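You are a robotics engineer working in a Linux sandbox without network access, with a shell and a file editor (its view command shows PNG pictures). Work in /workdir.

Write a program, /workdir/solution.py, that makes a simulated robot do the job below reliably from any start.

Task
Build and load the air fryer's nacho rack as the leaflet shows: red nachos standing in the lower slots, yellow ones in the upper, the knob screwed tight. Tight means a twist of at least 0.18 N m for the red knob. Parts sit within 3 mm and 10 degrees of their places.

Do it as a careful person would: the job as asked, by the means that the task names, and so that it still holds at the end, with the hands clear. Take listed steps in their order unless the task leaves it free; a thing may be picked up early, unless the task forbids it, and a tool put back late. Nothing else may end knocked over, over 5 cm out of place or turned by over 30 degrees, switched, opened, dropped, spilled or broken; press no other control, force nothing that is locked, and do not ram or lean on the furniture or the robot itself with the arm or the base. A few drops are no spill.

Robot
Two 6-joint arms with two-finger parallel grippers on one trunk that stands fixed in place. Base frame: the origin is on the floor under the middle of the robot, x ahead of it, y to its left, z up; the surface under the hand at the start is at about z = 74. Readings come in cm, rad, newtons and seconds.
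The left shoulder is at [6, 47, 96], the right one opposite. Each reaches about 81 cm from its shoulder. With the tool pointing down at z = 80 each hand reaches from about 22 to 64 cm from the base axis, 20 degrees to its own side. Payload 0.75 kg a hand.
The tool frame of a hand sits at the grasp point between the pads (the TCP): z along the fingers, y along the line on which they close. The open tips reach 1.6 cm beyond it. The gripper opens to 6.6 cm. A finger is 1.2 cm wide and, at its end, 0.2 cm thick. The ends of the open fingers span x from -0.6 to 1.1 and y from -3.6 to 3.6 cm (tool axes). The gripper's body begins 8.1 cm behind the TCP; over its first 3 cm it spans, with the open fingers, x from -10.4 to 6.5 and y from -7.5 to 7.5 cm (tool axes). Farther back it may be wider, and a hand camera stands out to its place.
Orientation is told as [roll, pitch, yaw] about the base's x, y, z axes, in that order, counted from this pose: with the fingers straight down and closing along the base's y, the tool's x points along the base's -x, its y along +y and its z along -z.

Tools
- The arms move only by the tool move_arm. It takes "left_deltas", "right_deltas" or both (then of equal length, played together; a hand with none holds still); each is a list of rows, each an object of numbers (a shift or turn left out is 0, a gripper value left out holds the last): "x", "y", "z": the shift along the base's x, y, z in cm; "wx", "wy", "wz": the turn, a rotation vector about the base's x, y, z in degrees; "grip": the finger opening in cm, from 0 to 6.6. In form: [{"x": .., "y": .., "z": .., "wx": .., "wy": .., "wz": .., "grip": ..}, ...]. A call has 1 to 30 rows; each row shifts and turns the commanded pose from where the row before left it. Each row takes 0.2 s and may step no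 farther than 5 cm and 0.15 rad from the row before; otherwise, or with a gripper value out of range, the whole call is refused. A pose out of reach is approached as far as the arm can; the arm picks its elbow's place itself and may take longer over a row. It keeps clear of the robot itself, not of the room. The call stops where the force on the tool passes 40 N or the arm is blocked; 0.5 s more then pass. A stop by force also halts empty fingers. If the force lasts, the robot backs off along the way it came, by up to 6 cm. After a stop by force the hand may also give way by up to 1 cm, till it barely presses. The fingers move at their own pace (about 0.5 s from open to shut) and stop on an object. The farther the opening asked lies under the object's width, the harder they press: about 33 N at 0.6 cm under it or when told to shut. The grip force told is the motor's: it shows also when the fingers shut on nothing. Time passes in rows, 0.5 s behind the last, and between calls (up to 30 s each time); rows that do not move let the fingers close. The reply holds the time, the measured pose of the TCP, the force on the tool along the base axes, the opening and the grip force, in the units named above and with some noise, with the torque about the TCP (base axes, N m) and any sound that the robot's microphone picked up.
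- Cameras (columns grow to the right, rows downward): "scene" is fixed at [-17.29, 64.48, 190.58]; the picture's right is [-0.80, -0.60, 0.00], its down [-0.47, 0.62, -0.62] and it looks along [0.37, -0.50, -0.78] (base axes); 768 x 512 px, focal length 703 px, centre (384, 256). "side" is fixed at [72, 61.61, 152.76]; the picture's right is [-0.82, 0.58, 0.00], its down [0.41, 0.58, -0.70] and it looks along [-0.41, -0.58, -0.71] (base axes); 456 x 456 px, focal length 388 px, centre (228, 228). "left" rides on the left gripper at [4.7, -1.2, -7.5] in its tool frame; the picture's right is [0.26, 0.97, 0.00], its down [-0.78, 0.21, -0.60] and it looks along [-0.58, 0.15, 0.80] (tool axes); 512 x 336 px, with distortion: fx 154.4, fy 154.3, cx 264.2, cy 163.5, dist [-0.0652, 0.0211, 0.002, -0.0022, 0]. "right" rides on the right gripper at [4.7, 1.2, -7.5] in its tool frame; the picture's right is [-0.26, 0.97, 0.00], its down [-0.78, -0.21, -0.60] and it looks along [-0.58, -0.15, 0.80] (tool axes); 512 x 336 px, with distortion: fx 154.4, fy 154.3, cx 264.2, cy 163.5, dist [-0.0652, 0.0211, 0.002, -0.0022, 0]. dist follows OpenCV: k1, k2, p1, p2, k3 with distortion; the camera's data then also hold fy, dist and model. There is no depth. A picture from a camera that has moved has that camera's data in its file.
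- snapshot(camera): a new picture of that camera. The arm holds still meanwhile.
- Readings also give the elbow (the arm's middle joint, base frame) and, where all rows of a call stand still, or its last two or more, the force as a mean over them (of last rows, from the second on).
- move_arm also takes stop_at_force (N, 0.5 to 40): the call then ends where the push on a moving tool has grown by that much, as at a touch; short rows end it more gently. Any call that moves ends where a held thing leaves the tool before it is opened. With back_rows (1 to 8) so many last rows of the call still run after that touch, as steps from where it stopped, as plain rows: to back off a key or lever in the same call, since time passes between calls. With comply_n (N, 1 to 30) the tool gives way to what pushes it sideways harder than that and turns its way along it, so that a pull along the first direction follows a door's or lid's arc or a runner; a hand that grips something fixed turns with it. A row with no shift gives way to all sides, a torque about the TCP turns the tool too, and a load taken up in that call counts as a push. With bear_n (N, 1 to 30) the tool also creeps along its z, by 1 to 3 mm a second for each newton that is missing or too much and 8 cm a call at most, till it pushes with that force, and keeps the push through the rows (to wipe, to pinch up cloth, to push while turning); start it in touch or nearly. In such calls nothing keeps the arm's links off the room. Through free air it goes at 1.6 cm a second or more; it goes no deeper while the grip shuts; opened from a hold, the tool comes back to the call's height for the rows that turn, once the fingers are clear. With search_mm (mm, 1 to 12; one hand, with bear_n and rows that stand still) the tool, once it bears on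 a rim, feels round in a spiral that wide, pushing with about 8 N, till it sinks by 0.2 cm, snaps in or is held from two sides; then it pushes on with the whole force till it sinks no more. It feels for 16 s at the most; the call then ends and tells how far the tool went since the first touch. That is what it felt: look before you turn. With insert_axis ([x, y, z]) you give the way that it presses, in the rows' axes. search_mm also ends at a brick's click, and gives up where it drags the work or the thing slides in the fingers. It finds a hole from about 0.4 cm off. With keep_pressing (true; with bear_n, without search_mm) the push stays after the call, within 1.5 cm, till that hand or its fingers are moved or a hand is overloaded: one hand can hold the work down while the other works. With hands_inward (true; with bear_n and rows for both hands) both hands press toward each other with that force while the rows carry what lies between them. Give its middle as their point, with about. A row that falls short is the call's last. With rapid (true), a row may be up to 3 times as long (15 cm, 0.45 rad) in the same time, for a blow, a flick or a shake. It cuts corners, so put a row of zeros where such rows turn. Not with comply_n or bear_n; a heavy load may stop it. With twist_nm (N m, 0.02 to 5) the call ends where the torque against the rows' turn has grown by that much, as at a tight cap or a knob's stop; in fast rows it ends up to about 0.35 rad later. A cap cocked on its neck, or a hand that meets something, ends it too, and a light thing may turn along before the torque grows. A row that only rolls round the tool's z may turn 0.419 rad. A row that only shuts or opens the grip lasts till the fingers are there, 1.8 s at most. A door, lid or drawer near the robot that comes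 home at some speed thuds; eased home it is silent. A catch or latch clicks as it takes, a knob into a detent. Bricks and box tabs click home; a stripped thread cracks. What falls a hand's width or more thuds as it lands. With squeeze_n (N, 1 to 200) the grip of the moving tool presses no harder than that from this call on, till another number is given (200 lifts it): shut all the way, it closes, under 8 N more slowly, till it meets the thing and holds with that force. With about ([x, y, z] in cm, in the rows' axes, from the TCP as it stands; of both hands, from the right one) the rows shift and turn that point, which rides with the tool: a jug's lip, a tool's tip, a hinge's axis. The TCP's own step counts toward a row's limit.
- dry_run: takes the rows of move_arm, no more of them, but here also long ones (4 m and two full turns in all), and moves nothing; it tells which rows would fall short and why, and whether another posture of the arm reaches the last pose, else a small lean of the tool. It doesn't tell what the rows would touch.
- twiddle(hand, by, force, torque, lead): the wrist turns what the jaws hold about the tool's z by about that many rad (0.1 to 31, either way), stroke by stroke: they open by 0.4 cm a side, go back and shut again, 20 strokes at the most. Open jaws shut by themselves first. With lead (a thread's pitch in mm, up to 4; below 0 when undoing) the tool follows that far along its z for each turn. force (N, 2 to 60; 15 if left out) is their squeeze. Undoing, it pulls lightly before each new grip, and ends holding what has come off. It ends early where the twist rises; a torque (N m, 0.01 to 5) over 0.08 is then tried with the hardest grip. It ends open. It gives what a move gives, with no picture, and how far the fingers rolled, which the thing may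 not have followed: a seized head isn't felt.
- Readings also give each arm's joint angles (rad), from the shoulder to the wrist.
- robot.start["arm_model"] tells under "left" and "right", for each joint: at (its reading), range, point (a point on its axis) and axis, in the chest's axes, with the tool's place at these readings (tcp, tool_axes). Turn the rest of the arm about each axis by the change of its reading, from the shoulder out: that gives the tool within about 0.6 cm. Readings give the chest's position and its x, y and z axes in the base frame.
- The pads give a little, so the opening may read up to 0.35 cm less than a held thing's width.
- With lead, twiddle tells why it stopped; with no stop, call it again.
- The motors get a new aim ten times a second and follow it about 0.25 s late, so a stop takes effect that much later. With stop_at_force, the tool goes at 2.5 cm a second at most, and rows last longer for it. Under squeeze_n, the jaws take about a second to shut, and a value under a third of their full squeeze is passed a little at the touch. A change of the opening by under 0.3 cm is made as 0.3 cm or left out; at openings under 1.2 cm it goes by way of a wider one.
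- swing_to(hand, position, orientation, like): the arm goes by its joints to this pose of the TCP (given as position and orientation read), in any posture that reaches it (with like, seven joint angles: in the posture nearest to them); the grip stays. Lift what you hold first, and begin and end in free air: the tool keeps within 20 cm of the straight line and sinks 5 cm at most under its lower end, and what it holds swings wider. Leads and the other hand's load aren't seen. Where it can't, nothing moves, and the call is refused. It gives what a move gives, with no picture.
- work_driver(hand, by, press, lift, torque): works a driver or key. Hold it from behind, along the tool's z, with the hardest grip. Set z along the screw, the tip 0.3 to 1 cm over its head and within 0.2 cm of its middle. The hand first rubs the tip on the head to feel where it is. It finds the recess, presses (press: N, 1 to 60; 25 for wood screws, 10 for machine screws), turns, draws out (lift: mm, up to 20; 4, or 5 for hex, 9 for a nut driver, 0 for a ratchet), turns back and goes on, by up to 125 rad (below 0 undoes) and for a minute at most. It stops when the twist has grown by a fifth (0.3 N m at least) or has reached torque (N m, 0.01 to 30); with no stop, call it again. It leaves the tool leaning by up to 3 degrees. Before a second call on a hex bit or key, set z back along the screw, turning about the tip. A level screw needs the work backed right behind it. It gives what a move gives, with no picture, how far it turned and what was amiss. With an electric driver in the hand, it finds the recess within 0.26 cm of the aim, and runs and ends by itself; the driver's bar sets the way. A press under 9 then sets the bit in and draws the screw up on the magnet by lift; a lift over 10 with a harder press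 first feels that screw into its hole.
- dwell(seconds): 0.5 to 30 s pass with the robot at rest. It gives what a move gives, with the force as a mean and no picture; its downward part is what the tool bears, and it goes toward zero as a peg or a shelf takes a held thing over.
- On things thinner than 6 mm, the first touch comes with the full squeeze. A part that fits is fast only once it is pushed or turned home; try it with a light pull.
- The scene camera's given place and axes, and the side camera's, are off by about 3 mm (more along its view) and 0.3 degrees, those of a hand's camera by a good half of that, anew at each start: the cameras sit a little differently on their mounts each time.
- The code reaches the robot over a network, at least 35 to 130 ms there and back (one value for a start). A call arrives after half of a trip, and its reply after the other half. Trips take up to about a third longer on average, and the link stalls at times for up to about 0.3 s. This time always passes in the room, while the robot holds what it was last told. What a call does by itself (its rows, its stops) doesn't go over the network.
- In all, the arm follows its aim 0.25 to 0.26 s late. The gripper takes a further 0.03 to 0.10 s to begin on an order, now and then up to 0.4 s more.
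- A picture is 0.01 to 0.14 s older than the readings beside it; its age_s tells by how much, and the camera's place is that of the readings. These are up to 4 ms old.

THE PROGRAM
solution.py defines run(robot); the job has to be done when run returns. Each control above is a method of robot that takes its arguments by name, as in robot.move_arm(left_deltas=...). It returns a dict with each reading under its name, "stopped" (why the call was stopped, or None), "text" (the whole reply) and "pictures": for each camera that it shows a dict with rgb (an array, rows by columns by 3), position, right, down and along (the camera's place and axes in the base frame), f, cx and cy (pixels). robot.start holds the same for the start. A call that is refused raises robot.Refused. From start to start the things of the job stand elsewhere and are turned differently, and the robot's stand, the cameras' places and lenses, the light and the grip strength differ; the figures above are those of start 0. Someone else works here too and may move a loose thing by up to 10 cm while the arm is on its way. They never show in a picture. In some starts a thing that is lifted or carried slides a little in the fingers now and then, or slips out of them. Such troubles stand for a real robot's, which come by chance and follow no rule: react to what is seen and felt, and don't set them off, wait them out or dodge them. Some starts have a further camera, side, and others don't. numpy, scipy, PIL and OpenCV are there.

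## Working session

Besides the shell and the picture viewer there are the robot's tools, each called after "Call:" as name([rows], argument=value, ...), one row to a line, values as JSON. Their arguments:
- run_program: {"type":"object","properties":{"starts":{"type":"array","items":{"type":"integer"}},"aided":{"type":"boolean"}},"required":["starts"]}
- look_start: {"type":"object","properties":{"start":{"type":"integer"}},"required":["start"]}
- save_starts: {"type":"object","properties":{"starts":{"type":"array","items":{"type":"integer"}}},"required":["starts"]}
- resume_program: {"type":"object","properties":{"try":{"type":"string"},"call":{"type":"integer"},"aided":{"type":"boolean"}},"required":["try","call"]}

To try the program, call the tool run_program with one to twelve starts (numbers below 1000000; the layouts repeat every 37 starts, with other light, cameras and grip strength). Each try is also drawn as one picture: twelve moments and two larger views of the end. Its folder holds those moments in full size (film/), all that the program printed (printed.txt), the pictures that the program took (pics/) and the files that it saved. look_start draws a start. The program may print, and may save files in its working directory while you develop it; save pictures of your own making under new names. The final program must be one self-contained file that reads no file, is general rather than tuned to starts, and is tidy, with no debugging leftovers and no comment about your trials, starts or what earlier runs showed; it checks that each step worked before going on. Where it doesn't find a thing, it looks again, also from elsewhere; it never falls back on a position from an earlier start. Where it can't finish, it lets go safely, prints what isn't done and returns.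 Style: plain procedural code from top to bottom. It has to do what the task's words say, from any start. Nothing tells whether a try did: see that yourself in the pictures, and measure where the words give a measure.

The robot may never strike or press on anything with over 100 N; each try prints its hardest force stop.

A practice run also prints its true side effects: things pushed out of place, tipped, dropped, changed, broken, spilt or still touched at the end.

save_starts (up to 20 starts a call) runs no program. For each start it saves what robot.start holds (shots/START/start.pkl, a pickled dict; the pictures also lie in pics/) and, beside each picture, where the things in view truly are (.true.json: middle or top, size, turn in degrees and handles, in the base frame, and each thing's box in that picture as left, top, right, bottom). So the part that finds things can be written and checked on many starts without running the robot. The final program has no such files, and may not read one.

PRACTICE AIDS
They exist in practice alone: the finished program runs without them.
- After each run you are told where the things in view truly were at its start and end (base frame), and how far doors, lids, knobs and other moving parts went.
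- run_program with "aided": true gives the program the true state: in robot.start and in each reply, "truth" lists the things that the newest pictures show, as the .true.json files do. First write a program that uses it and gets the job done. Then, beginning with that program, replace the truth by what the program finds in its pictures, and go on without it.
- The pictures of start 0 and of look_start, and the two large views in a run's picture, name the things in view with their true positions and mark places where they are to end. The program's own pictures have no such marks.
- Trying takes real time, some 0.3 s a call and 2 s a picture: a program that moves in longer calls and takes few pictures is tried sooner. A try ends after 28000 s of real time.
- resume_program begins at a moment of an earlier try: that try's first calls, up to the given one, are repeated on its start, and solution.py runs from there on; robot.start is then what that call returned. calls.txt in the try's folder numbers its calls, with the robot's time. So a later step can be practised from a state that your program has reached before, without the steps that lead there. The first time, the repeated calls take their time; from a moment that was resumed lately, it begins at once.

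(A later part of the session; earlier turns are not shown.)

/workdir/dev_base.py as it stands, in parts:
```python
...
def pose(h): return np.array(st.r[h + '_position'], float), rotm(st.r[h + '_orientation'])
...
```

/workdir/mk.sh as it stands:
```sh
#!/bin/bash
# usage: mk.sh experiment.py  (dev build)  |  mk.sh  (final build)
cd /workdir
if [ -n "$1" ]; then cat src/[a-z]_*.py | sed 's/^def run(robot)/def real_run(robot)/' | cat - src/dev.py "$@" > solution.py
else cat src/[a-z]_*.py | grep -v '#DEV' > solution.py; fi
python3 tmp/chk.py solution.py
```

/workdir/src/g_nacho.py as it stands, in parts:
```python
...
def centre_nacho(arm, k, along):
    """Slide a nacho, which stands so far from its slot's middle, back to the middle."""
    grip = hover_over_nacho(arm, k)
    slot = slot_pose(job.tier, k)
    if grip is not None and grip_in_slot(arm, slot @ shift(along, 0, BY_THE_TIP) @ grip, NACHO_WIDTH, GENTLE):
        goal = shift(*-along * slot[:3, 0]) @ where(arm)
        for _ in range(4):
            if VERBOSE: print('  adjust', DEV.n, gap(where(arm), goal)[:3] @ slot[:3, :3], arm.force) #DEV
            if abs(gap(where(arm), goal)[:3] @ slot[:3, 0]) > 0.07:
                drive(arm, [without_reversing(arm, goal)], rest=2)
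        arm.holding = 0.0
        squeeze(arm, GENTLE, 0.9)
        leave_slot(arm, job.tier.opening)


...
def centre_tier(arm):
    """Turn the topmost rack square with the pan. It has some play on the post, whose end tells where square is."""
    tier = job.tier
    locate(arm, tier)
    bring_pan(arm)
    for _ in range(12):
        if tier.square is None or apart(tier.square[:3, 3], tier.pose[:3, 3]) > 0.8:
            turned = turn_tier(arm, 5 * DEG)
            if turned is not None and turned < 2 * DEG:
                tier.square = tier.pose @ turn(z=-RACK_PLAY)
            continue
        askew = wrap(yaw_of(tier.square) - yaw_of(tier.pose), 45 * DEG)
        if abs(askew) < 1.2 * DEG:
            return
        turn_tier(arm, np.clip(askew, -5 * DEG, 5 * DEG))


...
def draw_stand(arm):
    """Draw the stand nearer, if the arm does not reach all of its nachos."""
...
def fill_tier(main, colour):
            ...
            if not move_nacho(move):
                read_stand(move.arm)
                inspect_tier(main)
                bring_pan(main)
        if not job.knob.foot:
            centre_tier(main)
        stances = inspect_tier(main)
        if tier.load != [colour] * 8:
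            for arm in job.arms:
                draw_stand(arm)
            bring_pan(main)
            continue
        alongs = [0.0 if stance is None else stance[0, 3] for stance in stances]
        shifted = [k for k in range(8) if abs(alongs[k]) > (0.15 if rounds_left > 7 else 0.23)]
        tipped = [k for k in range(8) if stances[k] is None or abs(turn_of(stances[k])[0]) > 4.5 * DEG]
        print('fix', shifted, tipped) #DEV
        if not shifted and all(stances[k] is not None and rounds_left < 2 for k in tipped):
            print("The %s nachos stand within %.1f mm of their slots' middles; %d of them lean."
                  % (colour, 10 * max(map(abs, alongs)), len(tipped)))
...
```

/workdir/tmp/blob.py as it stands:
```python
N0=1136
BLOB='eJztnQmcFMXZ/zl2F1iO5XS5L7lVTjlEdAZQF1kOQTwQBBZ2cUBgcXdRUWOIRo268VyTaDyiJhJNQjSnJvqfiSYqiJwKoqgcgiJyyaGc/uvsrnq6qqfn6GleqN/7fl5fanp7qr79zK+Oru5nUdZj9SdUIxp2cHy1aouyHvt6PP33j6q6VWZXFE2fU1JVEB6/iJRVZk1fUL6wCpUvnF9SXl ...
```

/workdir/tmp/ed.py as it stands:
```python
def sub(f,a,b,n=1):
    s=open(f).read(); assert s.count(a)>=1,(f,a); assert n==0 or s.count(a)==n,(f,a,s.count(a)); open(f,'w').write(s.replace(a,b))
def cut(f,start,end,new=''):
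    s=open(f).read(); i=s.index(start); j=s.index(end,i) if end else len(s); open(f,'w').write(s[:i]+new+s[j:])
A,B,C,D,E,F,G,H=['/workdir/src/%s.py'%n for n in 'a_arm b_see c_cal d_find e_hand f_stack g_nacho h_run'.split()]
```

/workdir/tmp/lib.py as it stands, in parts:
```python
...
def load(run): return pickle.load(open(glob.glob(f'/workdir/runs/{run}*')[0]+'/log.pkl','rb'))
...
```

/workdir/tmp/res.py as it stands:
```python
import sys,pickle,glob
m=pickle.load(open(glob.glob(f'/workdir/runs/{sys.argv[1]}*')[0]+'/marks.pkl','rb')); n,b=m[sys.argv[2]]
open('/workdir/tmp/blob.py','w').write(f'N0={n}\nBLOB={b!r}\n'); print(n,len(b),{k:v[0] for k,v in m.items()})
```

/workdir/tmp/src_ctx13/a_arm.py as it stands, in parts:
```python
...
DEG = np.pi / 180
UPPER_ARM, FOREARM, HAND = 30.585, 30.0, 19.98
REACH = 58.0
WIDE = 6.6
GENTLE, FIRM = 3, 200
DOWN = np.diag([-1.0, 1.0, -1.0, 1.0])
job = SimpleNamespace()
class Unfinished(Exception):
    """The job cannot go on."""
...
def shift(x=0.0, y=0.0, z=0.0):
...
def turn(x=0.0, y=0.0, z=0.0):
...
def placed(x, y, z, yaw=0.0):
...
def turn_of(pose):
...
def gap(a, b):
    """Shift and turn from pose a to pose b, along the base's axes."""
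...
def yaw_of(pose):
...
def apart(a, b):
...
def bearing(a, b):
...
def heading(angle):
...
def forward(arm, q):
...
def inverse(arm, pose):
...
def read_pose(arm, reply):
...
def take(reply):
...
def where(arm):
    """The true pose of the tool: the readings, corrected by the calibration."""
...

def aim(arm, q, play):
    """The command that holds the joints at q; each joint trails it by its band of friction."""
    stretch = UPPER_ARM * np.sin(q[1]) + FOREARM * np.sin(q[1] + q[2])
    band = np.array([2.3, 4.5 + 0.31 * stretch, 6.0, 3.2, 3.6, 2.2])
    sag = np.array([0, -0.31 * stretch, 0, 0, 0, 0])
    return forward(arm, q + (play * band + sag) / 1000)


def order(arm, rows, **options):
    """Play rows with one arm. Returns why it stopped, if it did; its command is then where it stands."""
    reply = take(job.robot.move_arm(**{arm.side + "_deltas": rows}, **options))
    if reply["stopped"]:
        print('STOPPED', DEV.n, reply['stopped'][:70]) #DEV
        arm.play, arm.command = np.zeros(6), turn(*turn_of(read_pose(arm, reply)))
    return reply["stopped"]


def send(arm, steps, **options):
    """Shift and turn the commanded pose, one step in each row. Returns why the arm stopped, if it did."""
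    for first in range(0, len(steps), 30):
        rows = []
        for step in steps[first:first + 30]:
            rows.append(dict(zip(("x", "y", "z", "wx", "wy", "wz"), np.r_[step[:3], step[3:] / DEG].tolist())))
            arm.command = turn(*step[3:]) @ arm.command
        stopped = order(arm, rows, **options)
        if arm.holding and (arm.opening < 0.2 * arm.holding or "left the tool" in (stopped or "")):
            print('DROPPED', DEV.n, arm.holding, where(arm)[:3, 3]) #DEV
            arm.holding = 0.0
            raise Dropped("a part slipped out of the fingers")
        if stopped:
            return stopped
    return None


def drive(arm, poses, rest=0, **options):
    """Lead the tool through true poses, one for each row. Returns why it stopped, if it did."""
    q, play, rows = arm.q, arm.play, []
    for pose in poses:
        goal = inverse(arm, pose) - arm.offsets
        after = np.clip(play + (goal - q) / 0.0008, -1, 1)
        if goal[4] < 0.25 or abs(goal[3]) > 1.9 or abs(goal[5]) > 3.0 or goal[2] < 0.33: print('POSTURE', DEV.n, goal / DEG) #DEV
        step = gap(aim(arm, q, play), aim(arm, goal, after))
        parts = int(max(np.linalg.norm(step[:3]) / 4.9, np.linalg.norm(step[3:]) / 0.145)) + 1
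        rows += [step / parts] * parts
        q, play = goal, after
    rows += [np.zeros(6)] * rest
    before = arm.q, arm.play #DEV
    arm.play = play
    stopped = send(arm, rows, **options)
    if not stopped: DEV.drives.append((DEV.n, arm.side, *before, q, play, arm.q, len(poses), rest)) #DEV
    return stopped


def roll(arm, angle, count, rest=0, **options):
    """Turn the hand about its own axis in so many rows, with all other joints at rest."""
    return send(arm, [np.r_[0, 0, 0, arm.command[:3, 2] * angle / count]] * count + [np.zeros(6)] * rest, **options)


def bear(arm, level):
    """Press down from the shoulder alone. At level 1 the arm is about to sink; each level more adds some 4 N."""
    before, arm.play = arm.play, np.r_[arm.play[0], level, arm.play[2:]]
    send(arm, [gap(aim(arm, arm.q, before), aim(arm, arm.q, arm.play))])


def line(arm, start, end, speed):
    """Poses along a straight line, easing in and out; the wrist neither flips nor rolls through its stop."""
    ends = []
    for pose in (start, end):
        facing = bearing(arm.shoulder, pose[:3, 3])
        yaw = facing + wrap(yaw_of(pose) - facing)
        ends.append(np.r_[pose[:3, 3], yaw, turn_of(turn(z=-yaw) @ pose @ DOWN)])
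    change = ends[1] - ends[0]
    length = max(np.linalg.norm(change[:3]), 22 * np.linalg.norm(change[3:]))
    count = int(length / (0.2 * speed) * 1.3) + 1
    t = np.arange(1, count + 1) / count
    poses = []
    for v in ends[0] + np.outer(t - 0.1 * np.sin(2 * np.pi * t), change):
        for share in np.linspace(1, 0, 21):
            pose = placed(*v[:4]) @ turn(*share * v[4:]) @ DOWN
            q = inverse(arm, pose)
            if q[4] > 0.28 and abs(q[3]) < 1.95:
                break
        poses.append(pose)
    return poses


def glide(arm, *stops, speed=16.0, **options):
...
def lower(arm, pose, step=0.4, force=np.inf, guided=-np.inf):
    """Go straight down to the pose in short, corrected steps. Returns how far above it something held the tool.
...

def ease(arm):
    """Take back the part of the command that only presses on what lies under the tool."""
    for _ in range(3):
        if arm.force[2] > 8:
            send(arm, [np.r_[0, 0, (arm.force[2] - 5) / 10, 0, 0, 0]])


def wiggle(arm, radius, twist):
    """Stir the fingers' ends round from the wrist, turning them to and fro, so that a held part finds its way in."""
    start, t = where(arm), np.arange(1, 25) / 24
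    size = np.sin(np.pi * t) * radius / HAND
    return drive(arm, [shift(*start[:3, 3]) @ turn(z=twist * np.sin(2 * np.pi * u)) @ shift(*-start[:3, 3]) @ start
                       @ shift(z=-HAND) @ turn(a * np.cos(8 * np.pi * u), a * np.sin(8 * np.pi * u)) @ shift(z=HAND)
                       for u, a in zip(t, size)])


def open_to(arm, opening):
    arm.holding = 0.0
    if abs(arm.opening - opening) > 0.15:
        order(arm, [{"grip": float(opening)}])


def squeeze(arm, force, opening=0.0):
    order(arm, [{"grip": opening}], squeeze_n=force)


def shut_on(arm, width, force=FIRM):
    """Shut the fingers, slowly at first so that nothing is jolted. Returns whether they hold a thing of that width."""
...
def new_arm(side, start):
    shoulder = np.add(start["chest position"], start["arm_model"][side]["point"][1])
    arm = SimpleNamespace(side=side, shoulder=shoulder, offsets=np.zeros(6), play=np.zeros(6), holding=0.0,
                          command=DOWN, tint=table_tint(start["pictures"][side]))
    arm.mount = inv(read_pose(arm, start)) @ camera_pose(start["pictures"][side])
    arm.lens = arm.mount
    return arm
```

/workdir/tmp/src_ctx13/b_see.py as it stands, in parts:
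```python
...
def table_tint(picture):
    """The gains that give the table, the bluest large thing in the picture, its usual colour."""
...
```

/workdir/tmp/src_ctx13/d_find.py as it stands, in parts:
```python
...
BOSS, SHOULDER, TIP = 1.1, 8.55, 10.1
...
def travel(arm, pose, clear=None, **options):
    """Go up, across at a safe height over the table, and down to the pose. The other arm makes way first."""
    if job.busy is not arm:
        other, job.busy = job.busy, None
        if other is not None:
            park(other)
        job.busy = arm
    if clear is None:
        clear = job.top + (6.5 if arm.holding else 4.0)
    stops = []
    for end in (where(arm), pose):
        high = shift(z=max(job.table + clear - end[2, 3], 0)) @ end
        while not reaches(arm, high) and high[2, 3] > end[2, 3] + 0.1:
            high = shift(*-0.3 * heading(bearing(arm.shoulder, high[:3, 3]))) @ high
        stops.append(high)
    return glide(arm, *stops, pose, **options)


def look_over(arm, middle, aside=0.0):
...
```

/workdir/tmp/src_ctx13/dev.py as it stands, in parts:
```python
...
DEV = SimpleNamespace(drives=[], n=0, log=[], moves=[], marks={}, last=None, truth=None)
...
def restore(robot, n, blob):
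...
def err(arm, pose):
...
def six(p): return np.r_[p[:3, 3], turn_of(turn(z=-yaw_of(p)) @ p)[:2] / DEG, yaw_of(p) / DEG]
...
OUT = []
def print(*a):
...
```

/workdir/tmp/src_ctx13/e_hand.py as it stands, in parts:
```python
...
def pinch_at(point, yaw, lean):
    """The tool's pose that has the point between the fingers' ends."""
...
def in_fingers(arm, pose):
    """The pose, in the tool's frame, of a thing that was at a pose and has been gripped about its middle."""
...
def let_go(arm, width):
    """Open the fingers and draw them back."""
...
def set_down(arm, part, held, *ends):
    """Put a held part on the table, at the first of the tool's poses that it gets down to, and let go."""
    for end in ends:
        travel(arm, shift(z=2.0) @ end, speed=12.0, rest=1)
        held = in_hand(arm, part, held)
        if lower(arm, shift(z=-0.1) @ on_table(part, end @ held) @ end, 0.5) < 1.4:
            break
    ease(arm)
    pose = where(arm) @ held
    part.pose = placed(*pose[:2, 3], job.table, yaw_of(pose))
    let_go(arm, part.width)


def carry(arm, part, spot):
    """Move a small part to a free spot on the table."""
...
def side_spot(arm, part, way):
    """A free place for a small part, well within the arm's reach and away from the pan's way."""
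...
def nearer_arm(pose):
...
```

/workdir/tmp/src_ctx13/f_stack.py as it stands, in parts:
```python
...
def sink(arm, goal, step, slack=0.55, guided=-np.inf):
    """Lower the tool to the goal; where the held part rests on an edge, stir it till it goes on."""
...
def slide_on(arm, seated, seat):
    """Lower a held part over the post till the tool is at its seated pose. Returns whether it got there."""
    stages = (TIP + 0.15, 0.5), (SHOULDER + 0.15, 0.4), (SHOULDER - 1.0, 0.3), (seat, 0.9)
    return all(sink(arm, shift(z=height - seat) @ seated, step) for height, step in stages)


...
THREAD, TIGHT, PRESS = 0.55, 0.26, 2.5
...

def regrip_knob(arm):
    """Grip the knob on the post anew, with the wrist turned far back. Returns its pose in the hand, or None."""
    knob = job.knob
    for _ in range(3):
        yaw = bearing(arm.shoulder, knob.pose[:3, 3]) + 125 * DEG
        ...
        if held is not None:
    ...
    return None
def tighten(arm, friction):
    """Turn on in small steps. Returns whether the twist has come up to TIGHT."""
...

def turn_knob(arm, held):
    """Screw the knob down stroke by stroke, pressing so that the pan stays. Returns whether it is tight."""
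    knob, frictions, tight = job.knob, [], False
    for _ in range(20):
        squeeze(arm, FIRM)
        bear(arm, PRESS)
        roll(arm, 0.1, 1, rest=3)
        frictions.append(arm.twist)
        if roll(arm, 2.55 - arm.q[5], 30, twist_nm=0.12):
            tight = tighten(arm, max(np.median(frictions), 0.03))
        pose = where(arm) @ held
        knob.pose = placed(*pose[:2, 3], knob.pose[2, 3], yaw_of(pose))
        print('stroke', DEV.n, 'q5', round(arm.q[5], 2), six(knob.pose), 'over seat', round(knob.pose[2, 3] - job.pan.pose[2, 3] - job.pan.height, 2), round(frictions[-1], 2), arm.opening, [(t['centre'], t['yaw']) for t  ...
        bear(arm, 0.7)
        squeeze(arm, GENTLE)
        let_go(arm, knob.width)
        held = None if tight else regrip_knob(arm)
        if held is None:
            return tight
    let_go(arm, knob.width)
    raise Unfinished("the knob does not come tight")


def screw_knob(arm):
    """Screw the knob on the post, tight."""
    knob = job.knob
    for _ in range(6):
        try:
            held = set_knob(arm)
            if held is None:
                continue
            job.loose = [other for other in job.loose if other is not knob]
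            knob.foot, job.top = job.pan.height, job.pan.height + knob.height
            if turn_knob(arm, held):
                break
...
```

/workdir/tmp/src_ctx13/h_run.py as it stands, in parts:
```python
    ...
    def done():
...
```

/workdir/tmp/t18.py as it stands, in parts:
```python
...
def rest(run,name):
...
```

```bash
cd /workdir; cat > tmp/t43.py <<'E'
import sys,pickle,glob,numpy as np
exec(open('/workdir/src/a_arm.py').read())
np.set_printoptions(precision=0,suppress=True,linewidth=190)
for run in sys.argv[1:]:
    d=glob.glob(f'/workdir/runs/{run}*')[0]
    M=pickle.load(open(d+'/mov.pkl','rb')); K=pickle.load(open(d+'/log.pkl','rb'))[-1]; A={a.side:a for a in pickle.loads(K['job'])['arms']}
    st=0; k=0
    for i,(n,name,kw,o) in enumerate(M):
        s='left' if 'left_deltas' in kw else 'right'
        if 'turn_knob' in o['tag'] and 'twist_nm' in kw and not o['stopped']:
            k+=1
            if k not in (1,2,7,8): continue
            a,b=read_pose(A[s],M[i-1][3]),read_pose(A[s],o); w=np.array([[r[c] for c in ('wx','wy','wz')] for r in kw[s+'_deltas']]).sum(0)*DEG
            ax=w/np.linalg.norm(w); ax*=np.sign(ax@a[:3,2]); R=turn(*w)[:3,:3]
            eps=np.linalg.lstsq(R-np.eye(3),b[:3,2]-a[:3,2],rcond=1e-6)[0]
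            print(run[-3:],n,s,'q',inverse(A[s],a)[[1,2,4]]/DEG,'true-tracked',eps[:2]*1000,'measured-tracked',(a[:3,2]-ax)[:2]*1000,'true-measured',(eps-(a[:3,2]-ax))[:2]*1000, 'stops',[m[0] for m in M[:i] if m[3]['stopped'] and s+'_deltas' in m[2]])
E
python3 tmp/t43.py 056_start255 056_start249 056_start238 056_start229 054_start178 054_start16 054_start90
```

```text
255 783 right q [55. 51. 76.] true-tracked [-4.  3.] measured-tracked [ 8. 24.] true-measured [-12. -21.] stops []
255 800 right q [55. 51. 76.] true-tracked [-3. -3.] measured-tracked [2. 7.] true-measured [ -5. -10.] stops []
255 891 right q [55. 51. 76.] true-tracked [-4. -1.] measured-tracked [4. 9.] true-measured [ -8. -10.] stops []
255 908 right q [55. 50. 76.] true-tracked [ 29. -15.] measured-tracked [ 34. -10.] true-measured [-6. -5.] stops [893]
249 837 right q [56. 47. 79.] true-tracked [ 6. 24.] measured-tracked [13. 41.] true-measured [ -7. -17.] stops [96]
249 856 right q [56. 47. 79.] true-tracked [-18. -14.] measured-tracked [-11.   1.] true-measured [ -7. -15.] stops [96]
249 949 right q [56. 47. 78.] true-tracked [ 26. -10.] measured-tracked [31. -4.] true-measured [-5. -6.] stops [96, 894]
249 965 right q [56. 48. 77.] true-tracked [ 27. -17.] measured-tracked [38. -2.] true-measured [-11. -15.] stops [96, 894]
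238 899 left q [61. 38. 82.] true-tracked [ 5. -4.] measured-tracked [ 18. -18.] true-measured [-13.  14.] stops []
238 920 left q [61. 38. 81.] true-tracked [1. 8.] measured-tracked [15. -5.] true-measured [-14.  14.] stops []
238 1015 left q [63. 35. 82.] true-tracked [-14. -23.] measured-tracked [-10. -27.] true-measured [-4.  4.] stops [1001]
238 1034 left q [63. 35. 83.] true-tracked [-13. -19.] measured-tracked [-11. -28.] true-measured [-2.  9.] stops [1001]
229 851 right q [56. 47. 78.] true-tracked [-1. 19.] measured-tracked [12. 56.] true-measured [-13. -37.] stops []
229 869 right q [56. 47. 77.] true-tracked [-21. -10.] measured-tracked [-9.  1.] true-measured [-12. -11.] stops []
229 966 right q [56. 48. 76.] true-tracked [-23.  -9.] measured-tracked [-12.  -2.] true-measured [-11.  -6.] stops []
229 984 right q [56. 49. 75.] true-tracked [-25. -11.] measured-tracked [-11.   5.] true-measured [-13. -16.] stops []
178 769 left q [42. 72. 66.] true-tracked [ 23. -60.] measured-tracked [ 34. -70.] true-measured [-11.  10.] stops []
178 787 left q [42. 73. 65.] true-tracked [29. 54.] measured-tracked [35. 47.] true-measured [-6.  8.] stops []
178 871 left q [42. 74. 64.] true-tracked [21. 57.] measured-tracked [31. 39.] true-measured [-11.  18.] stops []
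178 887 left q [42. 74. 64.] true-tracked [26. 56.] measured-tracked [36. 38.] true-measured [-10.  19.] stops []
t16 1024 left q [58. 43. 79.] true-tracked [  8. -28.] measured-tracked [ 24. -40.] true-measured [-17.  13.] stops [131, 147]
t16 1043 left q [58. 43. 79.] true-tracked [16. 20.] measured-tracked [37.  7.] true-measured [-21.  13.] stops [131, 147]
t16 1135 left q [59. 44. 78.] true-tracked [19. 20.] measured-tracked [34.  4.] true-measured [-15.  16.] stops [131, 147]
t16 1154 left q [59. 43. 78.] true-tracked [17. 18.] measured-tracked [30. 12.] true-measured [-13.   6.] stops [131, 147]
t90 920 left q [58. 43. 78.] true-tracked [ 10. -24.] measured-tracked [ 19. -33.] true-measured [-9.  8.] stops [130]
t90 941 left q [59. 43. 79.] true-tracked [16. 19.] measured-tracked [20. 12.] true-measured [-4.  7.] stops [130]
t90 1037 left q [59. 43. 78.] true-tracked [16. 21.] measured-tracked [24. 13.] true-measured [-7.  8.] stops [130]
t90 1055 left q [59. 44. 77.] true-tracked [15. 20.] measured-tracked [29.  9.] true-measured [-13.  11.] stops [130]
```

```bash
cd /workdir; python3 tmp/res.py 056_start255 5; cat > tmp/e111.py <<'E'
def experiment(robot):
    restore(robot, N0, BLOB); take(robot.start)
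    np.set_printoptions(precision=0)
    arm = [a for a in job.arms if a.side == job.main.side][0]
    def spin(axis, angle, tag):
        q = arm.q; p = where(arm)
        for k in range(3):
            send(arm, [np.r_[0, 0, 0, axis * angle / 30]] * 10)
            print('!', tag, k, (arm.q - q)[:5] * 1000, gap(p, where(arm))[:3] * 10)
    P = job.pan.pose[:3, 3]
    for level in (None, 0.7):
        g = pinch_at(P + (0, 0, 14), bearing(arm.shoulder, P) + 125 * DEG, 0)
        travel(arm, shift(z=3) @ g, rest=1); glide(arm, shift(z=1.1) @ g, speed=8.0); lower(arm, g, 0.6)
        if level: bear(arm, level)
        print('! play', arm.play.round(1).tolist())
        for name in ('model', 'measured'):
            axis = (aim(arm, arm.q, arm.play) if name == 'model' else forward(arm, arm.q))[:3, 2]
            spin(axis, 4.7, name); spin(axis, -4.7, name + ' back')
E
./mk.sh tmp/blob.py tmp/e111.py
```

```text
745 24588 {'survey': 49, '1': 91, '2': 147, '3': 187, '4': 697, '5': 745, '6': 936, '7': 1175, '8': 1175}
```

Call:
resume_program(try="056_start255", call=745, aided=true)

```text
start 255: the program ran to its end; ended at 1063 s after 33 calls; force stops 0; side effects: none; picture: runs/057_start255/film.png
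truly, at the start (base frame, cm): black drip pan middle [47.0, -3.0, 79.1], turned -90.0 degrees; round slotted rack middle [39.0, 19.4, 75.0], turned -90.0 degrees; round slotted rack middle [38.4, -23.5, 75.0], turned -81.0 degrees; black riser middle [34.6, -3.3, 75.8], turned 86.0 degrees; red chilli nacho middle [33.2, 36.8, 77.5], turned -92.0 degrees; red chilli nacho middle [39.4, 36.5, 77.5], turned -92.0 degrees; red chilli nacho middle [42.5, 36.4, 77.5], turned -92.0 degrees; red chilli nacho middle [51.8, 36.1, 77.5], turned -92.0 degrees; red chilli nacho middle [36.9, -38.7, 77.5], turned -93.0 degrees; red chilli nacho middle [46.2, -39.2, 77.5], turned -93.0 degrees; red chilli nacho middle [49.3, -39.4, 77.5], turned -93.0 degrees; red chilli nacho middle [55.4, -39.7, 77.5], turned -93.0 degrees; yellow corn nacho middle [36.3, 36.7, 77.5], turned -92.0 degrees; yellow corn nacho middle [45.6, 36.3, 77.5], turned -92.0 degrees; yellow corn nacho middle [48.7, 36.2, 77.5], turned -92.0 degrees; yellow corn nacho middle [54.9, 36.0, 77.5], turned -92.0 degrees
truly, at the end (base frame, cm): black drip pan middle [35.8, -2.4, 79.1], turned -96.0 degrees; round slotted rack middle [35.8, -2.4, 81.8], turned -96.0 degrees; round slotted rack middle [35.8, -2.3, 76.1], turned -96.0 degrees; black riser middle [35.8, -2.4, 79.0], turned 98.0 degrees; red chilli nacho middle [32.4, 1.8, 77.7], turned -51.0 degrees; red chilli nacho middle [36.4, 2.9, 77.7], turned -96.0 degrees; red chilli nacho middle [30.5, -1.8, 77.7], turned -6.0 degrees; red chilli nacho middle [39.9, 1.0, 77.7], turned -143.0 degrees; red chilli nacho middle [31.7, -5.7, 77.7], turned -141.0 degrees; red chilli nacho middle [35.3, -7.6, 77.7], turned -96.0 degrees; red chilli nacho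 middle [41.0, -2.9, 77.7], turned 174.0 degrees; yellow corn nacho middle [35.4, 36.7, 77.5], turned -92.0 degrees; yellow corn nacho middle [45.1, 36.3, 77.5], turned -92.0 degrees; yellow corn nacho middle [47.8, 36.3, 77.5], turned -92.0 degrees; yellow corn nacho middle [54.4, 36.0, 77.5], turned -92.0 degrees; yellow corn nacho middle [33.8, -38.6, 77.5], turned -93.0 degrees
! play [-0.4, 1.0, 1.0, 0.5, -1.0, -1.0]
! model 0 [  7.  16. -13. -22.  20.] [-1. -2. -5.]
! model 1 [  1.  38. -57.   4.  68.] [-2. -1. -4.]
! model 2 [ -6.  41. -29.  23.  31.] [ -2.  -1. -14.]
! model back 0 [  5.   3. -39. -22.  40.] [ 2.  0. 10.]
! model back 1 [ 11.   3.   1. -43.  -1.] [ 2. -2. -2.]
! model back 2 [  9.  -8.  44. -25. -48.] [-1. -1. -9.]
! measured 0 [ 11.   1. -63. -43.  73.] [ 3. -0. 18.]
! measured 1 [   2.   58. -165.   -4.  173.] [ 1.  2. 18.]
! measured 2 [-18.  52. -91.  48.  98.] [ 0. -1. -1.]
! measured back 0 [ 15.   2. -68. -51.  70.] [ 3.  1. 19.]
! measured back 1 [ 31.  -6.  11. -95. -10.] [ 2. -1.  0.]
! measured back 2 [ 16. -52.  92. -44. -96.] [-0. -0.  1.]
! play [1.0, 0.7, 1.0, -1.0, -1.0, 1.0]
! model 0 [  9.  13. -23. -22.  29.] [-1. -1. -0.]
! model 1 [  6.  32. -56.  -5.  59.] [-2.  1. -1.]
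! model 2 [ -1.  32. -28.  17.  32.] [-3.  0. -9.]
! model back 0 [  1.   1. -27. -19.  29.] [ 3. -1.  7.]
! model back 1 [ 11.   0.  -4. -38.   4.] [ 2. -1.  1.]
! model back 2 [  8.  -2.  34. -24. -36.] [-0. -1. -9.]
! measured 0 [ 14.   3. -66. -47.  76.] [ 3.  0. 18.]
! measured 1 [   2.   58. -164.   -3.  173.] [ 1.  1. 17.]
! measured 2 [-16.  55. -97.  47.  98.] [-0.  1. -1.]
! measured back 0 [ 13.   4. -68. -46.  74.] [ 2. -0. 18.]
! measured back 1 [ 31.  -7.  14. -93.  -9.] [ 1. -2. -0.]
! measured back 2 [ 17. -54.  96. -45. -96.] [-0. -1.  1.]
```

```bash
cd /workdir; python3 - <<'E'
import pickle
M=pickle.load(open('/workdir/runs/056_start255/mov.pkl','rb'))
for n in (891,893): print([m[3]['text'] for m in M if m[0]==n][0][520:], '\n--')
print([k for k in M[5][3]])
E
python3 tmp/t40.py 054_start178 left; python3 tmp/t40.py 056_start229 right;  python3 tmp/t40.py 056_start231 left
```

```text
ght_joint angles: [0.977, 0.764, 0.0, 1.086, -0.009, 1.318, 2.548]
right_elbow: [20.0, -26.21, 113.48]
right joints allow a turn about the tool's z of: [0.349, -5.585]
chest position: [-0.01, -0.01, 96.0]
chest axes: [[1.0, 0.0, 0.0002], [0.0, 1.0, 0.0001], [-0.0002, -0.0001, 1.0]] 
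--
que: [-0.34, 0.25, -0.01]
right_opening: 2.58
right_finger_force: 3.8
right_joint angles: [0.977, 0.763, 0.0, 1.096, -0.009, 1.311, 2.55]
right_elbow: [20.0, -26.23, 113.61]
right joints allow a turn about the tool's z of: [0.524, -5.585]
chest position: [0.01, -0.0, 96.0]
chest axes: [[1.0, 0.0, 0.0], [0.0, 1.0, 0.0], [0.0, 0.0, 1.0]]
stopped in row 1 (right hand): the held thing left the tool; the commanded pose is now the measured one 
--
['stopped', 'text', 'clock', 'left_position', 'left_orientation', 'left_contact_force', 'left_mean force', 'left_wrist_torque', 'left_opening', 'left_finger_force', 'left_joint angles', 'left_elbow', 'right_position', 'right_orientation', 'right_contact_force', 'right_mean force', 'right_wrist_torque', 'right_opening', 'right_finger_force', 'right_joint angles', 'right_elbow', "left joints allow a turn about the tool's z of", 'chest position', 'chest axes', 'tag', 'T']
96 25 median [-0.  -1.4  2.1 -2.4 -5.5  1.1] sd [1.8 1.3 1.7 4.6 4.  4.1]
287 25 median [-0.1 -1.7  3.  23.9 21.4 -5.5] sd [ 0.8  1.2  1.7 28.  29.9  6.9]
649 25 median [-0.5 -2.3  3.2 35.5 24.4 -6.5] sd [ 0.8  1.1  1.3  9.3 31.6  4.1]
895 25 median [-0.8 -2.7  1.8 10.2 23.1 -7.3] sd [ 0.6  1.3  1.7 48.4 18.1  2.9]
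stop 904 stopped in row 19 (left hand): the torque grew by the amount asked; the commanded pose is now the measured one
end 23 median [ -1.    2.   -6.    3.7   9.  -29.3] sd [ 1.3  1.4  1.1 16.8  9.8  3.3]
162 25 median [  0.6  -0.5   0.9  -0.4 -11.7  -4.6] sd [0.5 1.1 2.8 4.7 9.2 3.5]
361 25 median [ 0.6 -0.3 -0.4 -7.9 -7.7 -5.8] sd [1.1 1.6 2.6 3.7 7.2 4.5]
695 25 median [ 0.  -0.3 -1.3 -7.  -8.5 -7.8] sd [ 1.   0.9  1.2 10.1 23.7  4.5]
974 25 median [-0.4  0.3  0.4 -7.1 -9.7 -4.9] sd [ 1.4  0.8  2.5  8.3 10.3  4.4]
1001 1 median [  1.7  -1.6   0.7  27.6 -29.7  -9.2] sd [0. 0. 0. 0. 0. 0.]
stop 1001 stopped in row 18 (right hand): the torque grew by the amount asked; the commanded pose is now the measured one
end 20 median [ -1.2  -1.8  -7.1 -10.3  -4.1 -24.4] sd [ 1.   1.3  1.3  7.9 23.6  2.7]
116 25 median [  0.5  -1.2   1.7  -5.3 -16.   -0.5] sd [1.4 0.9 1.7 5.2 6.5 1.5]
334 25 median [  1.8  -1.7   2.1  -2.  -14.2  -1.6] sd [1.6 1.6 3.2 8.2 4.4 2.2]
660 25 median [  1.9  -1.7   2.7  -7.5 -15.2  -0.9] sd [0.8 0.8 1.7 7.9 5.3 2.2]
908 18 median [  1.5  -1.    3.5 -11.8 -11.7   0.9] sd [1.  1.4 2.6 6.8 5.2 3.8]
stop 908 stopped in row 17 (left hand): the torque grew by the amount asked; the commanded pose is now the measured one
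1209 25 median [ -0.6   1.4  -6.7   6.3   6.5 -26.5] sd [ 1.2  1.7  2.3 17.2 14.3  2.8]
```

```bash
cd /workdir; cat > tmp/t44.py <<'E'
import sys,pickle,glob,numpy as np
exec(open('/workdir/src/a_arm.py').read())
np.set_printoptions(precision=1,suppress=True,linewidth=190)
R=[]
for d in sorted(glob.glob('/workdir/runs/05[46]_*')):
  M=pickle.load(open(d+'/mov.pkl','rb')); DD=pickle.load(open(d+'/drives.pkl','rb')); K=pickle.load(open(d+'/log.pkl','rb'))[-1]
  for arm in pickle.loads(K['job'])['arms']:
    side=arm.side; D={r[0]:r for r in DD if r[1]==side}; cmd=DOWN.copy(); rows=[]
    for n,name,kw,o in M:
        if side+'_deltas' not in kw: continue
        for r in kw[side+'_deltas']: cmd=turn(*np.array([r.get(k,0) for k in ('wx','wy','wz')],float)*DEG)@cmd
        if o['stopped']: break
        if n in D and 'lower' in o['tag'] and 'sink' not in o['tag']:
            q=D[n][6]; a=aim(arm,q,D[n][5])
            if a[2,2]>-0.97: continue
            e=turn(z=-q[0])[:3,:3]@gap(a,cmd)[3:]*1000
            rows.append(np.r_[UPPER_ARM*np.sin(q[1])+FOREARM*np.sin(q[1]+q[2]),e])
    rows=np.array(rows)
    if len(rows)>20 and np.percentile(abs(rows[:,1]),90)<12: R.append(rows)
print(len(R)); R=np.concatenate(R)
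for lo in range(25,60,5):
    r=R[(R[:,0]>=lo)&(R[:,0]<lo+5)]
    if len(r): print(lo,len(r),np.median(r,0),1.5*np.median(abs(r-np.median(r,0)),0))
E
python3 tmp/t44.py
```

```text
39
25 86 [ 28.6   5.3 -11.5  -0.1] [1.4 4.5 4.2 4.5]
30 282 [ 32.9   0.3 -14.3   0.1] [ 2.1 11.3  4.5  3.5]
35 524 [ 37.4   2.4 -14.5   0.5] [1.8 8.2 6.2 4.5]
40 726 [ 42.9  -0.7 -13.8  -0.3] [1.9 9.3 7.5 3.7]
45 2183 [48.1 -3.8 -8.8 -0.9] [1.4 5.6 5.2 3.7]
50 1773 [ 53.1  -1.5 -15.8  -0.7] [1.8 7.3 8.5 4. ]
55 1245 [ 56.5  -1.  -15.4  -0.5] [1.1 6.9 6.6 4.1]
```

```bash
cd /workdir; for d in runs/05[2346]_*; do awk -v d=${d:5} '/^MARK 4/{f=1} f&&/^turn/{printf "%s %s | ", d, $0}' $d/out.txt; done; echo; cat tmp/t20.py | head -20; sed -n 1,60p src/c_cal.py
```

```text
052_start16 turn 977 True 5.0 5.2 [-95.0, -95.0, -90.0] | 052_start16 turn 995 True 5.0 2.6 [-95.0, -95.0, -88.0] | 052_start16 turn 1017 True 5.0 0.3 [-95.0, -95.0, -88.0] | 052_start16 turn 1038 True -5.0 -5.6 [-95.0, -95.0, -93.0] | 052_start16 turn 1056 True -2.0 -1.9 [-95.0, -95.0, -95.0] | 052_start35 turn 791 True 1.3 2.2 [-89.0, -88.0, -90.0] | 053_start16 turn 890 True 2.5 2.9 [-99.0, -99.0, -98.0] | 053_start53 turn 983 True 1.8 2.3 [-90.0, -89.0, -90.0] | 054_start90 turn 895 True -1.3 -1.3 [-98.0, -98.0, -98.0] | 056_start229 turn 822 True 1.4 1.0 [-85.0, -86.0, -86.0] | 056_start231 turn 728 True 1.2 0.8 [-90.0, -92.0, -91.0] | 056_start245 turn 714 True 1.3 1.5 [-89.0, -90.0, -1.0] | 
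import sys; sys.path.insert(0,'/workdir/tmp')
from judge import *
d=glob.glob(f'/workdir/runs/{sys.argv[1]}*')[0]; key=sys.argv[2]; last=None
for n,tag,T in stream(d):
    N=nachos(T)
    if key in N:
        v=np.array(N[key])
        if last is None or abs(v[:3]-last[:3]).max()>.14 or abs(v[3]-last[3])>2: print(n,v,tag.replace('order<','').replace('send<','').replace('drive<','')[:60]); last=v
def vantage(arm, target, distance, yaw=None, lean=0.0):
    """A pose within reach from which the camera sees the target, clear of the fingers."""
    facing = bearing(arm.shoulder, target)
    yaw = facing if yaw is None else yaw
    back = shift(0.22 * distance - 4.7, 0, 7.5 - distance)
    outward = abs(wrap(yaw - facing)) < 40 * DEG
    while outward and lean < 45 * DEG and not reaches(arm, tool_at(target, yaw, lean) @ back):
        lean += 2 * DEG
    pose = tool_at(target, yaw, lean) @ back
    while not reaches(arm, pose):
        pose = shift(*-0.5 * heading(facing)) @ pose
    return pose


CALIBRATION_VIEWS = ((0, 0, 24), (45, 0, 20), (85, 28, 19), (95, 0, 16), (15, 0, 15), (-40, 0, 18), (-85, 28, 19),
                     (-95, 0, 21), (-10, 0, 19))


def calibrate(arm, rack):
    """Look at a rack from many sides, to learn where the hand truly is. Returns the rack's pose."""
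    sights = []
    for k in range(3 * len(CALIBRATION_VIEWS)):
        yaw, lean, distance = CALIBRATION_VIEWS[k % len(CALIBRATION_VIEWS)]
        middle = rack[:3, 3]
        travel(arm, vantage(arm, middle, distance, bearing(arm.shoulder, middle) + yaw * DEG, lean * DEG), 6.0, rest=1)
        view = look(arm)
        seen = see_rack_freely(view, middle)
        if seen is None:
            continue
        sights.append((view.q, inv(view.pose) @ seen))
        rack, worst = solve_calibration(arm, sights)
        if worst > 2.5: print('cal', k, six(seen), worst) #DEV
        while worst > 6 and len(sights) > 1:
            sights.pop(0)
            rack, worst = solve_calibration(arm, sights)
        if len(sights) == len(CALIBRATION_VIEWS):
            return rack
    return None
```

```bash
cd /workdir; cat > tmp/t45.py <<'E'
# TCP motion (mm) during calls that only open the fingers or only bear
import sys,pickle,glob,numpy as np
from collections import defaultdict
np.set_printoptions(precision=1,suppress=True,linewidth=190)
C=defaultdict(list)
for d in sorted(sum([glob.glob(f'/workdir/runs/{r}*') for r in sys.argv[1].split(',')],[])):
    M=pickle.load(open(d+'/mov.pkl','rb'))
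    for a,b in zip(M,M[1:]):
        n,name,kw,o=b; s='left' if 'left_deltas' in kw else 'right'; tag=[t for t in o['tag'].split('<') if t not in ('order','send','drive')]
        if tag[0]=='bear' or (tag[0]=='open_to' and tag[1] in('let_go','leave_slot','turn_knob','next_grip')) or tag[0]=='squeeze':
            v=np.subtract(o[s+'_position'],a[3][s+'_position'])*10; C['<'.join(tag[:3])].append((np.hypot(*v[:2]),abs(v[2])))
for k,v in sorted(C.items()):
    if len(v)>int(sys.argv[2]): print(k.ljust(46),len(v),'side',np.percentile(v,[50,90,100],axis=0)[:,0],'z',np.percentile(v,[50,90,100],axis=0)[:,1])
E
python3 tmp/t45.py 054,056 5
```

```text
bear<tighten<turn_knob                         24 side [0.3 0.4 0.5] z [0.1 0.4 0.4]
bear<turn_knob<screw_knob                      432 side [0.1 0.3 2.6] z [0.1 0.2 1.5]
open_to<leave_slot<centre_nacho                145 side [0.2 0.9 2.4] z [0.1 0.4 2. ]
open_to<leave_slot<right_nacho                 39 side [0.3 0.7 1.5] z [0.1 0.9 2.8]
open_to<leave_slot<set_nacho                   416 side [0.6 1.8 5.5] z [0.3 2.3 9.3]
open_to<leave_slot<slide_stand                 31 side [0.4 1.3 1.7] z [0.1 0.3 1.8]
open_to<leave_slot<turn_tier                   192 side [0.3 0.9 3.5] z [0.1 0.3 1.1]
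open_to<let_go<set_down                        30 side [0.6 3.9 7.7] z [0.2 2.3 6.3]
open_to<let_go<slide_pan                       40 side [ 2.9  5.5 10. ] z [2.9 7.  9.1]
open_to<let_go<try_on_post                     72 side [0.7 3.9 6.3] z [0.2 1.1 3.4]
open_to<let_go<turn_knob                       216 side [0.5 2.3 7.7] z [0.1 0.8 4. ]
squeeze<centre_nacho<fill_tier                 145 side [0.4 1.7 4.5] z [0.1 1.1 2.9]
squeeze<right_nacho<fill_tier                  39 side [1.2 2.5 3.2] z [1.  3.7 4.6]
squeeze<shut_on<close_in                       596 side [0.8 2.1 5.3] z [0.3 2.8 7.1]
squeeze<shut_on<find_post                      22 side [0.7 1.9 2.1] z [0.3 1.  3.4]
squeeze<shut_on<grip_in_slot                   1235 side [0.7 2.  5. ] z [0.2 1.7 5.9]
squeeze<turn_knob<screw_knob                   432 side [0.1 0.3 2.4] z [0.  0.3 2.7]
```

```bash
cd /workdir; python3 - <<'E'
import sys; sys.path.insert(0,'tmp')
from ed import *
cut(A,'def aim(arm, q, play):','def order(arm',
'''def aim(arm, q, play):
    """The command that holds the joints at q; the hand droops, and each joint trails by its band of friction."""
    stretch = UPPER_ARM * np.sin(q[1]) + FOREARM * np.sin(q[1] + q[2])
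    band = np.array([2.3, 4.5 + 0.31 * stretch, 6.0, 3.2, 3.6, 2.2])
    sag = np.array([0, -0.31 * stretch, 0, 0, 0, 0])
    pose = forward(arm, q + (play * band + sag) / 1000)
    pose[:3, :3] = turn(*DROOP * heading(q[0] - 90 * DEG))[:3, :3] @ pose[:3, :3]
    return pose


''')
sub(A,'REACH = 58.0\n','REACH, DROOP = 58.0, 0.016\n')
sub(A,'arm.play, arm.command = np.zeros(6), turn(*turn_of(read_pose(arm, reply)))','arm.wanted, arm.play = arm.q, np.zeros(6)')
sub(A,'''        rows = []
        for step in steps[first:first + 30]:
            rows.append(dict(zip(("x", "y", "z", "wx", "wy", "wz"), np.r_[step[:3], step[3:] / DEG].tolist())))
            arm.command = turn(*step[3:]) @ arm.command
''','''        rows = [dict(zip(("x", "y", "z", "wx", "wy", "wz"), np.r_[step[:3], step[3:] / DEG].tolist()))
                for step in steps[first:first + 30]]
''')
sub(A,'''    arm.play = play
    stopped = send''','''    arm.wanted, arm.play = arm.wanted + q - arm.q, play
    stopped = send''')
cut(A,'def roll(arm','def line(arm','''def roll(arm, angle, count, rest=0, **options):
    """Turn the hand about its own axis in so many rows, with all other joints at rest."""
    step = np.r_[0, 0, 0, aim(arm, arm.wanted, arm.play)[:3, 2] * angle / count]
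    arm.wanted = arm.wanted + (0, 0, 0, 0, 0, angle)
    return send(arm, [step] * count + [np.zeros(6)] * rest, **options)


def bear(arm, level):
    """Aim the joints at where they stand, so that the tool presses on nothing, or only downward.

    At level 0 the arm rests, at level 1 it is about to sink, and each level more adds some 4 N.
    """
    before = aim(arm, arm.wanted, arm.play)
    arm.wanted, arm.play = arm.q, np.array([0, level, min(level, 1), 0, 0, 0])
    send(arm, [gap(before, aim(arm, arm.wanted, arm.play))])


''')
cut(A,'def ease(arm):','def wiggle(')
cut(A,'def open_to(arm','def squeeze(','''def ease_off(arm):
    """Get ready to let go: an arm that still presses would spring, and jolt what it held."""
    if arm.holding:
        arm.holding = 0.0
        bear(arm, 0.0)


def open_to(arm, opening):
    ease_off(arm)
    if abs(arm.opening - opening) > 0.15:
        order(arm, [{"grip": float(opening)}])


''')
sub(A,'''    arm = SimpleNamespace(side=side, shoulder=shoulder, offsets=np.zeros(6), play=np.zeros(6), holding=0.0,
                          command=DOWN, tint=table_tint(start["pictures"][side]))
''','''    arm = SimpleNamespace(side=side, shoulder=shoulder, offsets=np.zeros(6), play=np.zeros(6), holding=0.0,
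                          tint=table_tint(start["pictures"][side]))
    arm.wanted = inverse(arm, read_pose(arm, start))
''')
sub(D,'''    return glide(arm, *stops, pose, **options)
''','''    glide(arm, *stops, pose, **options)
    arm.wanted = arm.q
''')
sub(E,'''    ease(arm)
    pose = where(arm) @ held''','''    pose = where(arm) @ held''')
sub(F,'''    ease(arm)
    return left < slack''','''    if arm.force[2] > 8:
        bear(arm, 0.7)
    return left < slack''')
sub(F,'''    return all(sink(arm, shift(z=height - seat) @ seated, step) for height, step in stages)''',
'''    return all(sink(arm, shift(z=height - seat) @ seated, step, guided=0.8 if height == seat else -np.inf)
               for height, step in stages)''')
cut(F,'def turn_knob(arm','def screw_knob(','''def turn_knob(arm, held):
    """Screw the knob down stroke by stroke, pressing so that the pan stays. Returns whether it is tight.

    As long as the hand keeps well over the knob, it only turns back, by whole flats, for the next stroke.
    """
    knob, frictions, seat = job.knob, [], job.pan.pose[2, 3] + job.pan.height
    for _ in range(20):
        squeeze(arm, FIRM)
        bear(arm, PRESS)
        roll(arm, 0.1, 1, rest=3)
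        frictions.append(arm.twist)
        before = where(arm)
        tight = roll(arm, 2.55 - arm.q[5], 30, twist_nm=0.12) and tighten(arm, max(np.median(frictions), 0.03))
        after, pose = where(arm), where(arm) @ held
        knob.pose = placed(*pose[:2, 3], max(pose[2, 3], seat), yaw_of(pose))
        steady = apart(before[:3, 3], after[:3, 3]) < 0.3 and -after[2, 2] > np.cos(2 * DEG) and pose[2, 3] > seat - 0.4
        print('stroke', DEV.n, 'q5', round(arm.q[5], 2), six(knob.pose), 'over seat', round(pose[2, 3] - seat, 2), 'moved', round(apart(before[:3, 3], after[:3, 3]), 2), 'tilt', round(np.arccos(-after[2, 2]) / DEG, 1), round(frictions[-1], 2), arm.opening, steady) #DEV
        ease_off(arm)
        squeeze(arm, GENTLE)
        if steady and not tight:
            open_to(arm, knob.width + 1.2)
            roll(arm, -45 * DEG * ((arm.q[5] + 2.5) // (45 * DEG)), 16)
            if shut_on(arm, knob.width, GENTLE):
                held = in_fingers(arm, placed(*pose[:3, 3], yaw_of(pose)))
                continue
        let_go(arm, knob.width)
        held = None if tight else regrip_knob(arm)
        if held is None:
            return tight
    let_go(arm, knob.width)
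    raise Unfinished("the knob does not come tight")


''')
sub(G,'''        arm.holding = 0.0
        squeeze(arm, GENTLE, 0.9)''','''        ease_off(arm)
        squeeze(arm, GENTLE, 0.9)''')
sub(G,'if abs(askew) < 1.2 * DEG:','if abs(askew) < (1.2 if tier.foot == BOSS else 1.8) * DEG:')
sub(F,'''def regrip_knob(arm):''','''def clear_knob():
    """Move the knob away from the pan, if the hand could not take it there without touching the racks."""
    knob, middle = job.knob, job.pan.pose[:3, 3]
    if apart(knob.pose[:3, 3], middle) < 15:
        arm = nearer_arm(knob.pose)
        carry(arm, knob, side_spot(arm, knob, [middle]))


def regrip_knob(arm):''')
sub(H,'''        done()
        for arm in job.arms:
            draw_stand(arm)''','''        done()
        clear_knob()
        for arm in job.arms:
            draw_stand(arm)''')
E
grep -n 'command\b' src/*.py | grep -v '"""'; grep -n 'travel(' src/*.py | grep -v '^\S*\s*travel(' ; grep -n 'ease(' src/*.py; grep -n 'holding' src/*.py | cut -c1-140
```

```text
src/a_arm.py:175:        if arm.holding and (arm.opening < 0.2 * arm.holding or "left the tool" in (stopped or "")):
src/a_arm.py:176:            print('DROPPED', DEV.n, arm.holding, where(arm)[:3, 3]) #DEV
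src/a_arm.py:177:            arm.holding = 0.0
src/a_arm.py:294:    if arm.holding:
src/a_arm.py:295:        arm.holding = 0.0
src/a_arm.py:313:    arm.holding = width if max(width - 0.45, 0.05) < arm.opening < width + 0.3 else 0.0
src/a_arm.py:314:    return arm.holding > 0
src/a_arm.py:319:    arm = SimpleNamespace(side=side, shoulder=shoulder, offsets=np.zeros(6), play=np.zeros(6), holding=0.0,
src/d_find.py:247:        clear = job.top + (6.5 if arm.holding else 4.0)
src/h_run.py:6:        if arm.holding:
src/h_run.py:7:            arm.holding = 0.0
```

```bash
cd /workdir; cat > tmp/e112.py <<'E'
def experiment(robot):
    restore(robot, N0, BLOB); take(robot.start)
    for a in job.arms: a.wanted = a.q
    np.set_printoptions(precision=1)
    arm = [a for a in job.arms if a.side == job.main.side][0]
    P = job.pan.pose[:3, 3]
    for turn_ in (125, 20):
        g = pinch_at(P + (0, 0, 14), bearing(arm.shoulder, P) + turn_ * DEG, 0)
        travel(arm, shift(z=3) @ g, rest=1); print('! arrived', err(arm, shift(z=3) @ g))
        glide(arm, shift(z=1.1) @ g, speed=8.0); lower(arm, g, 0.6); q = arm.q
        print('! strain', (arm.wanted - arm.q) * 1000, 'play', arm.play); bear(arm, 0.0); print('! bear', (arm.q - q) * 1000)
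        for angle in (1.5, -1.5) if turn_ == 20 else (2.35, 2.35, -4.7):
            q = arm.q; p = where(arm); roll(arm, angle, 16); print('! roll', angle, (arm.q - q)[:5] * 1000, gap(p, where(arm))[:3] * 10)
    np.set_printoptions(precision=2)
    n = len(OUT); screw_knob(arm)
    for l in OUT[n:]:
        if l.startswith(('stroke', 'tighten', 'knob', 'The', 'MISS', 'wiggle')): builtins.print(l[:170])
E
./mk.sh tmp/blob.py tmp/e112.py
```

```text
(no output)
```

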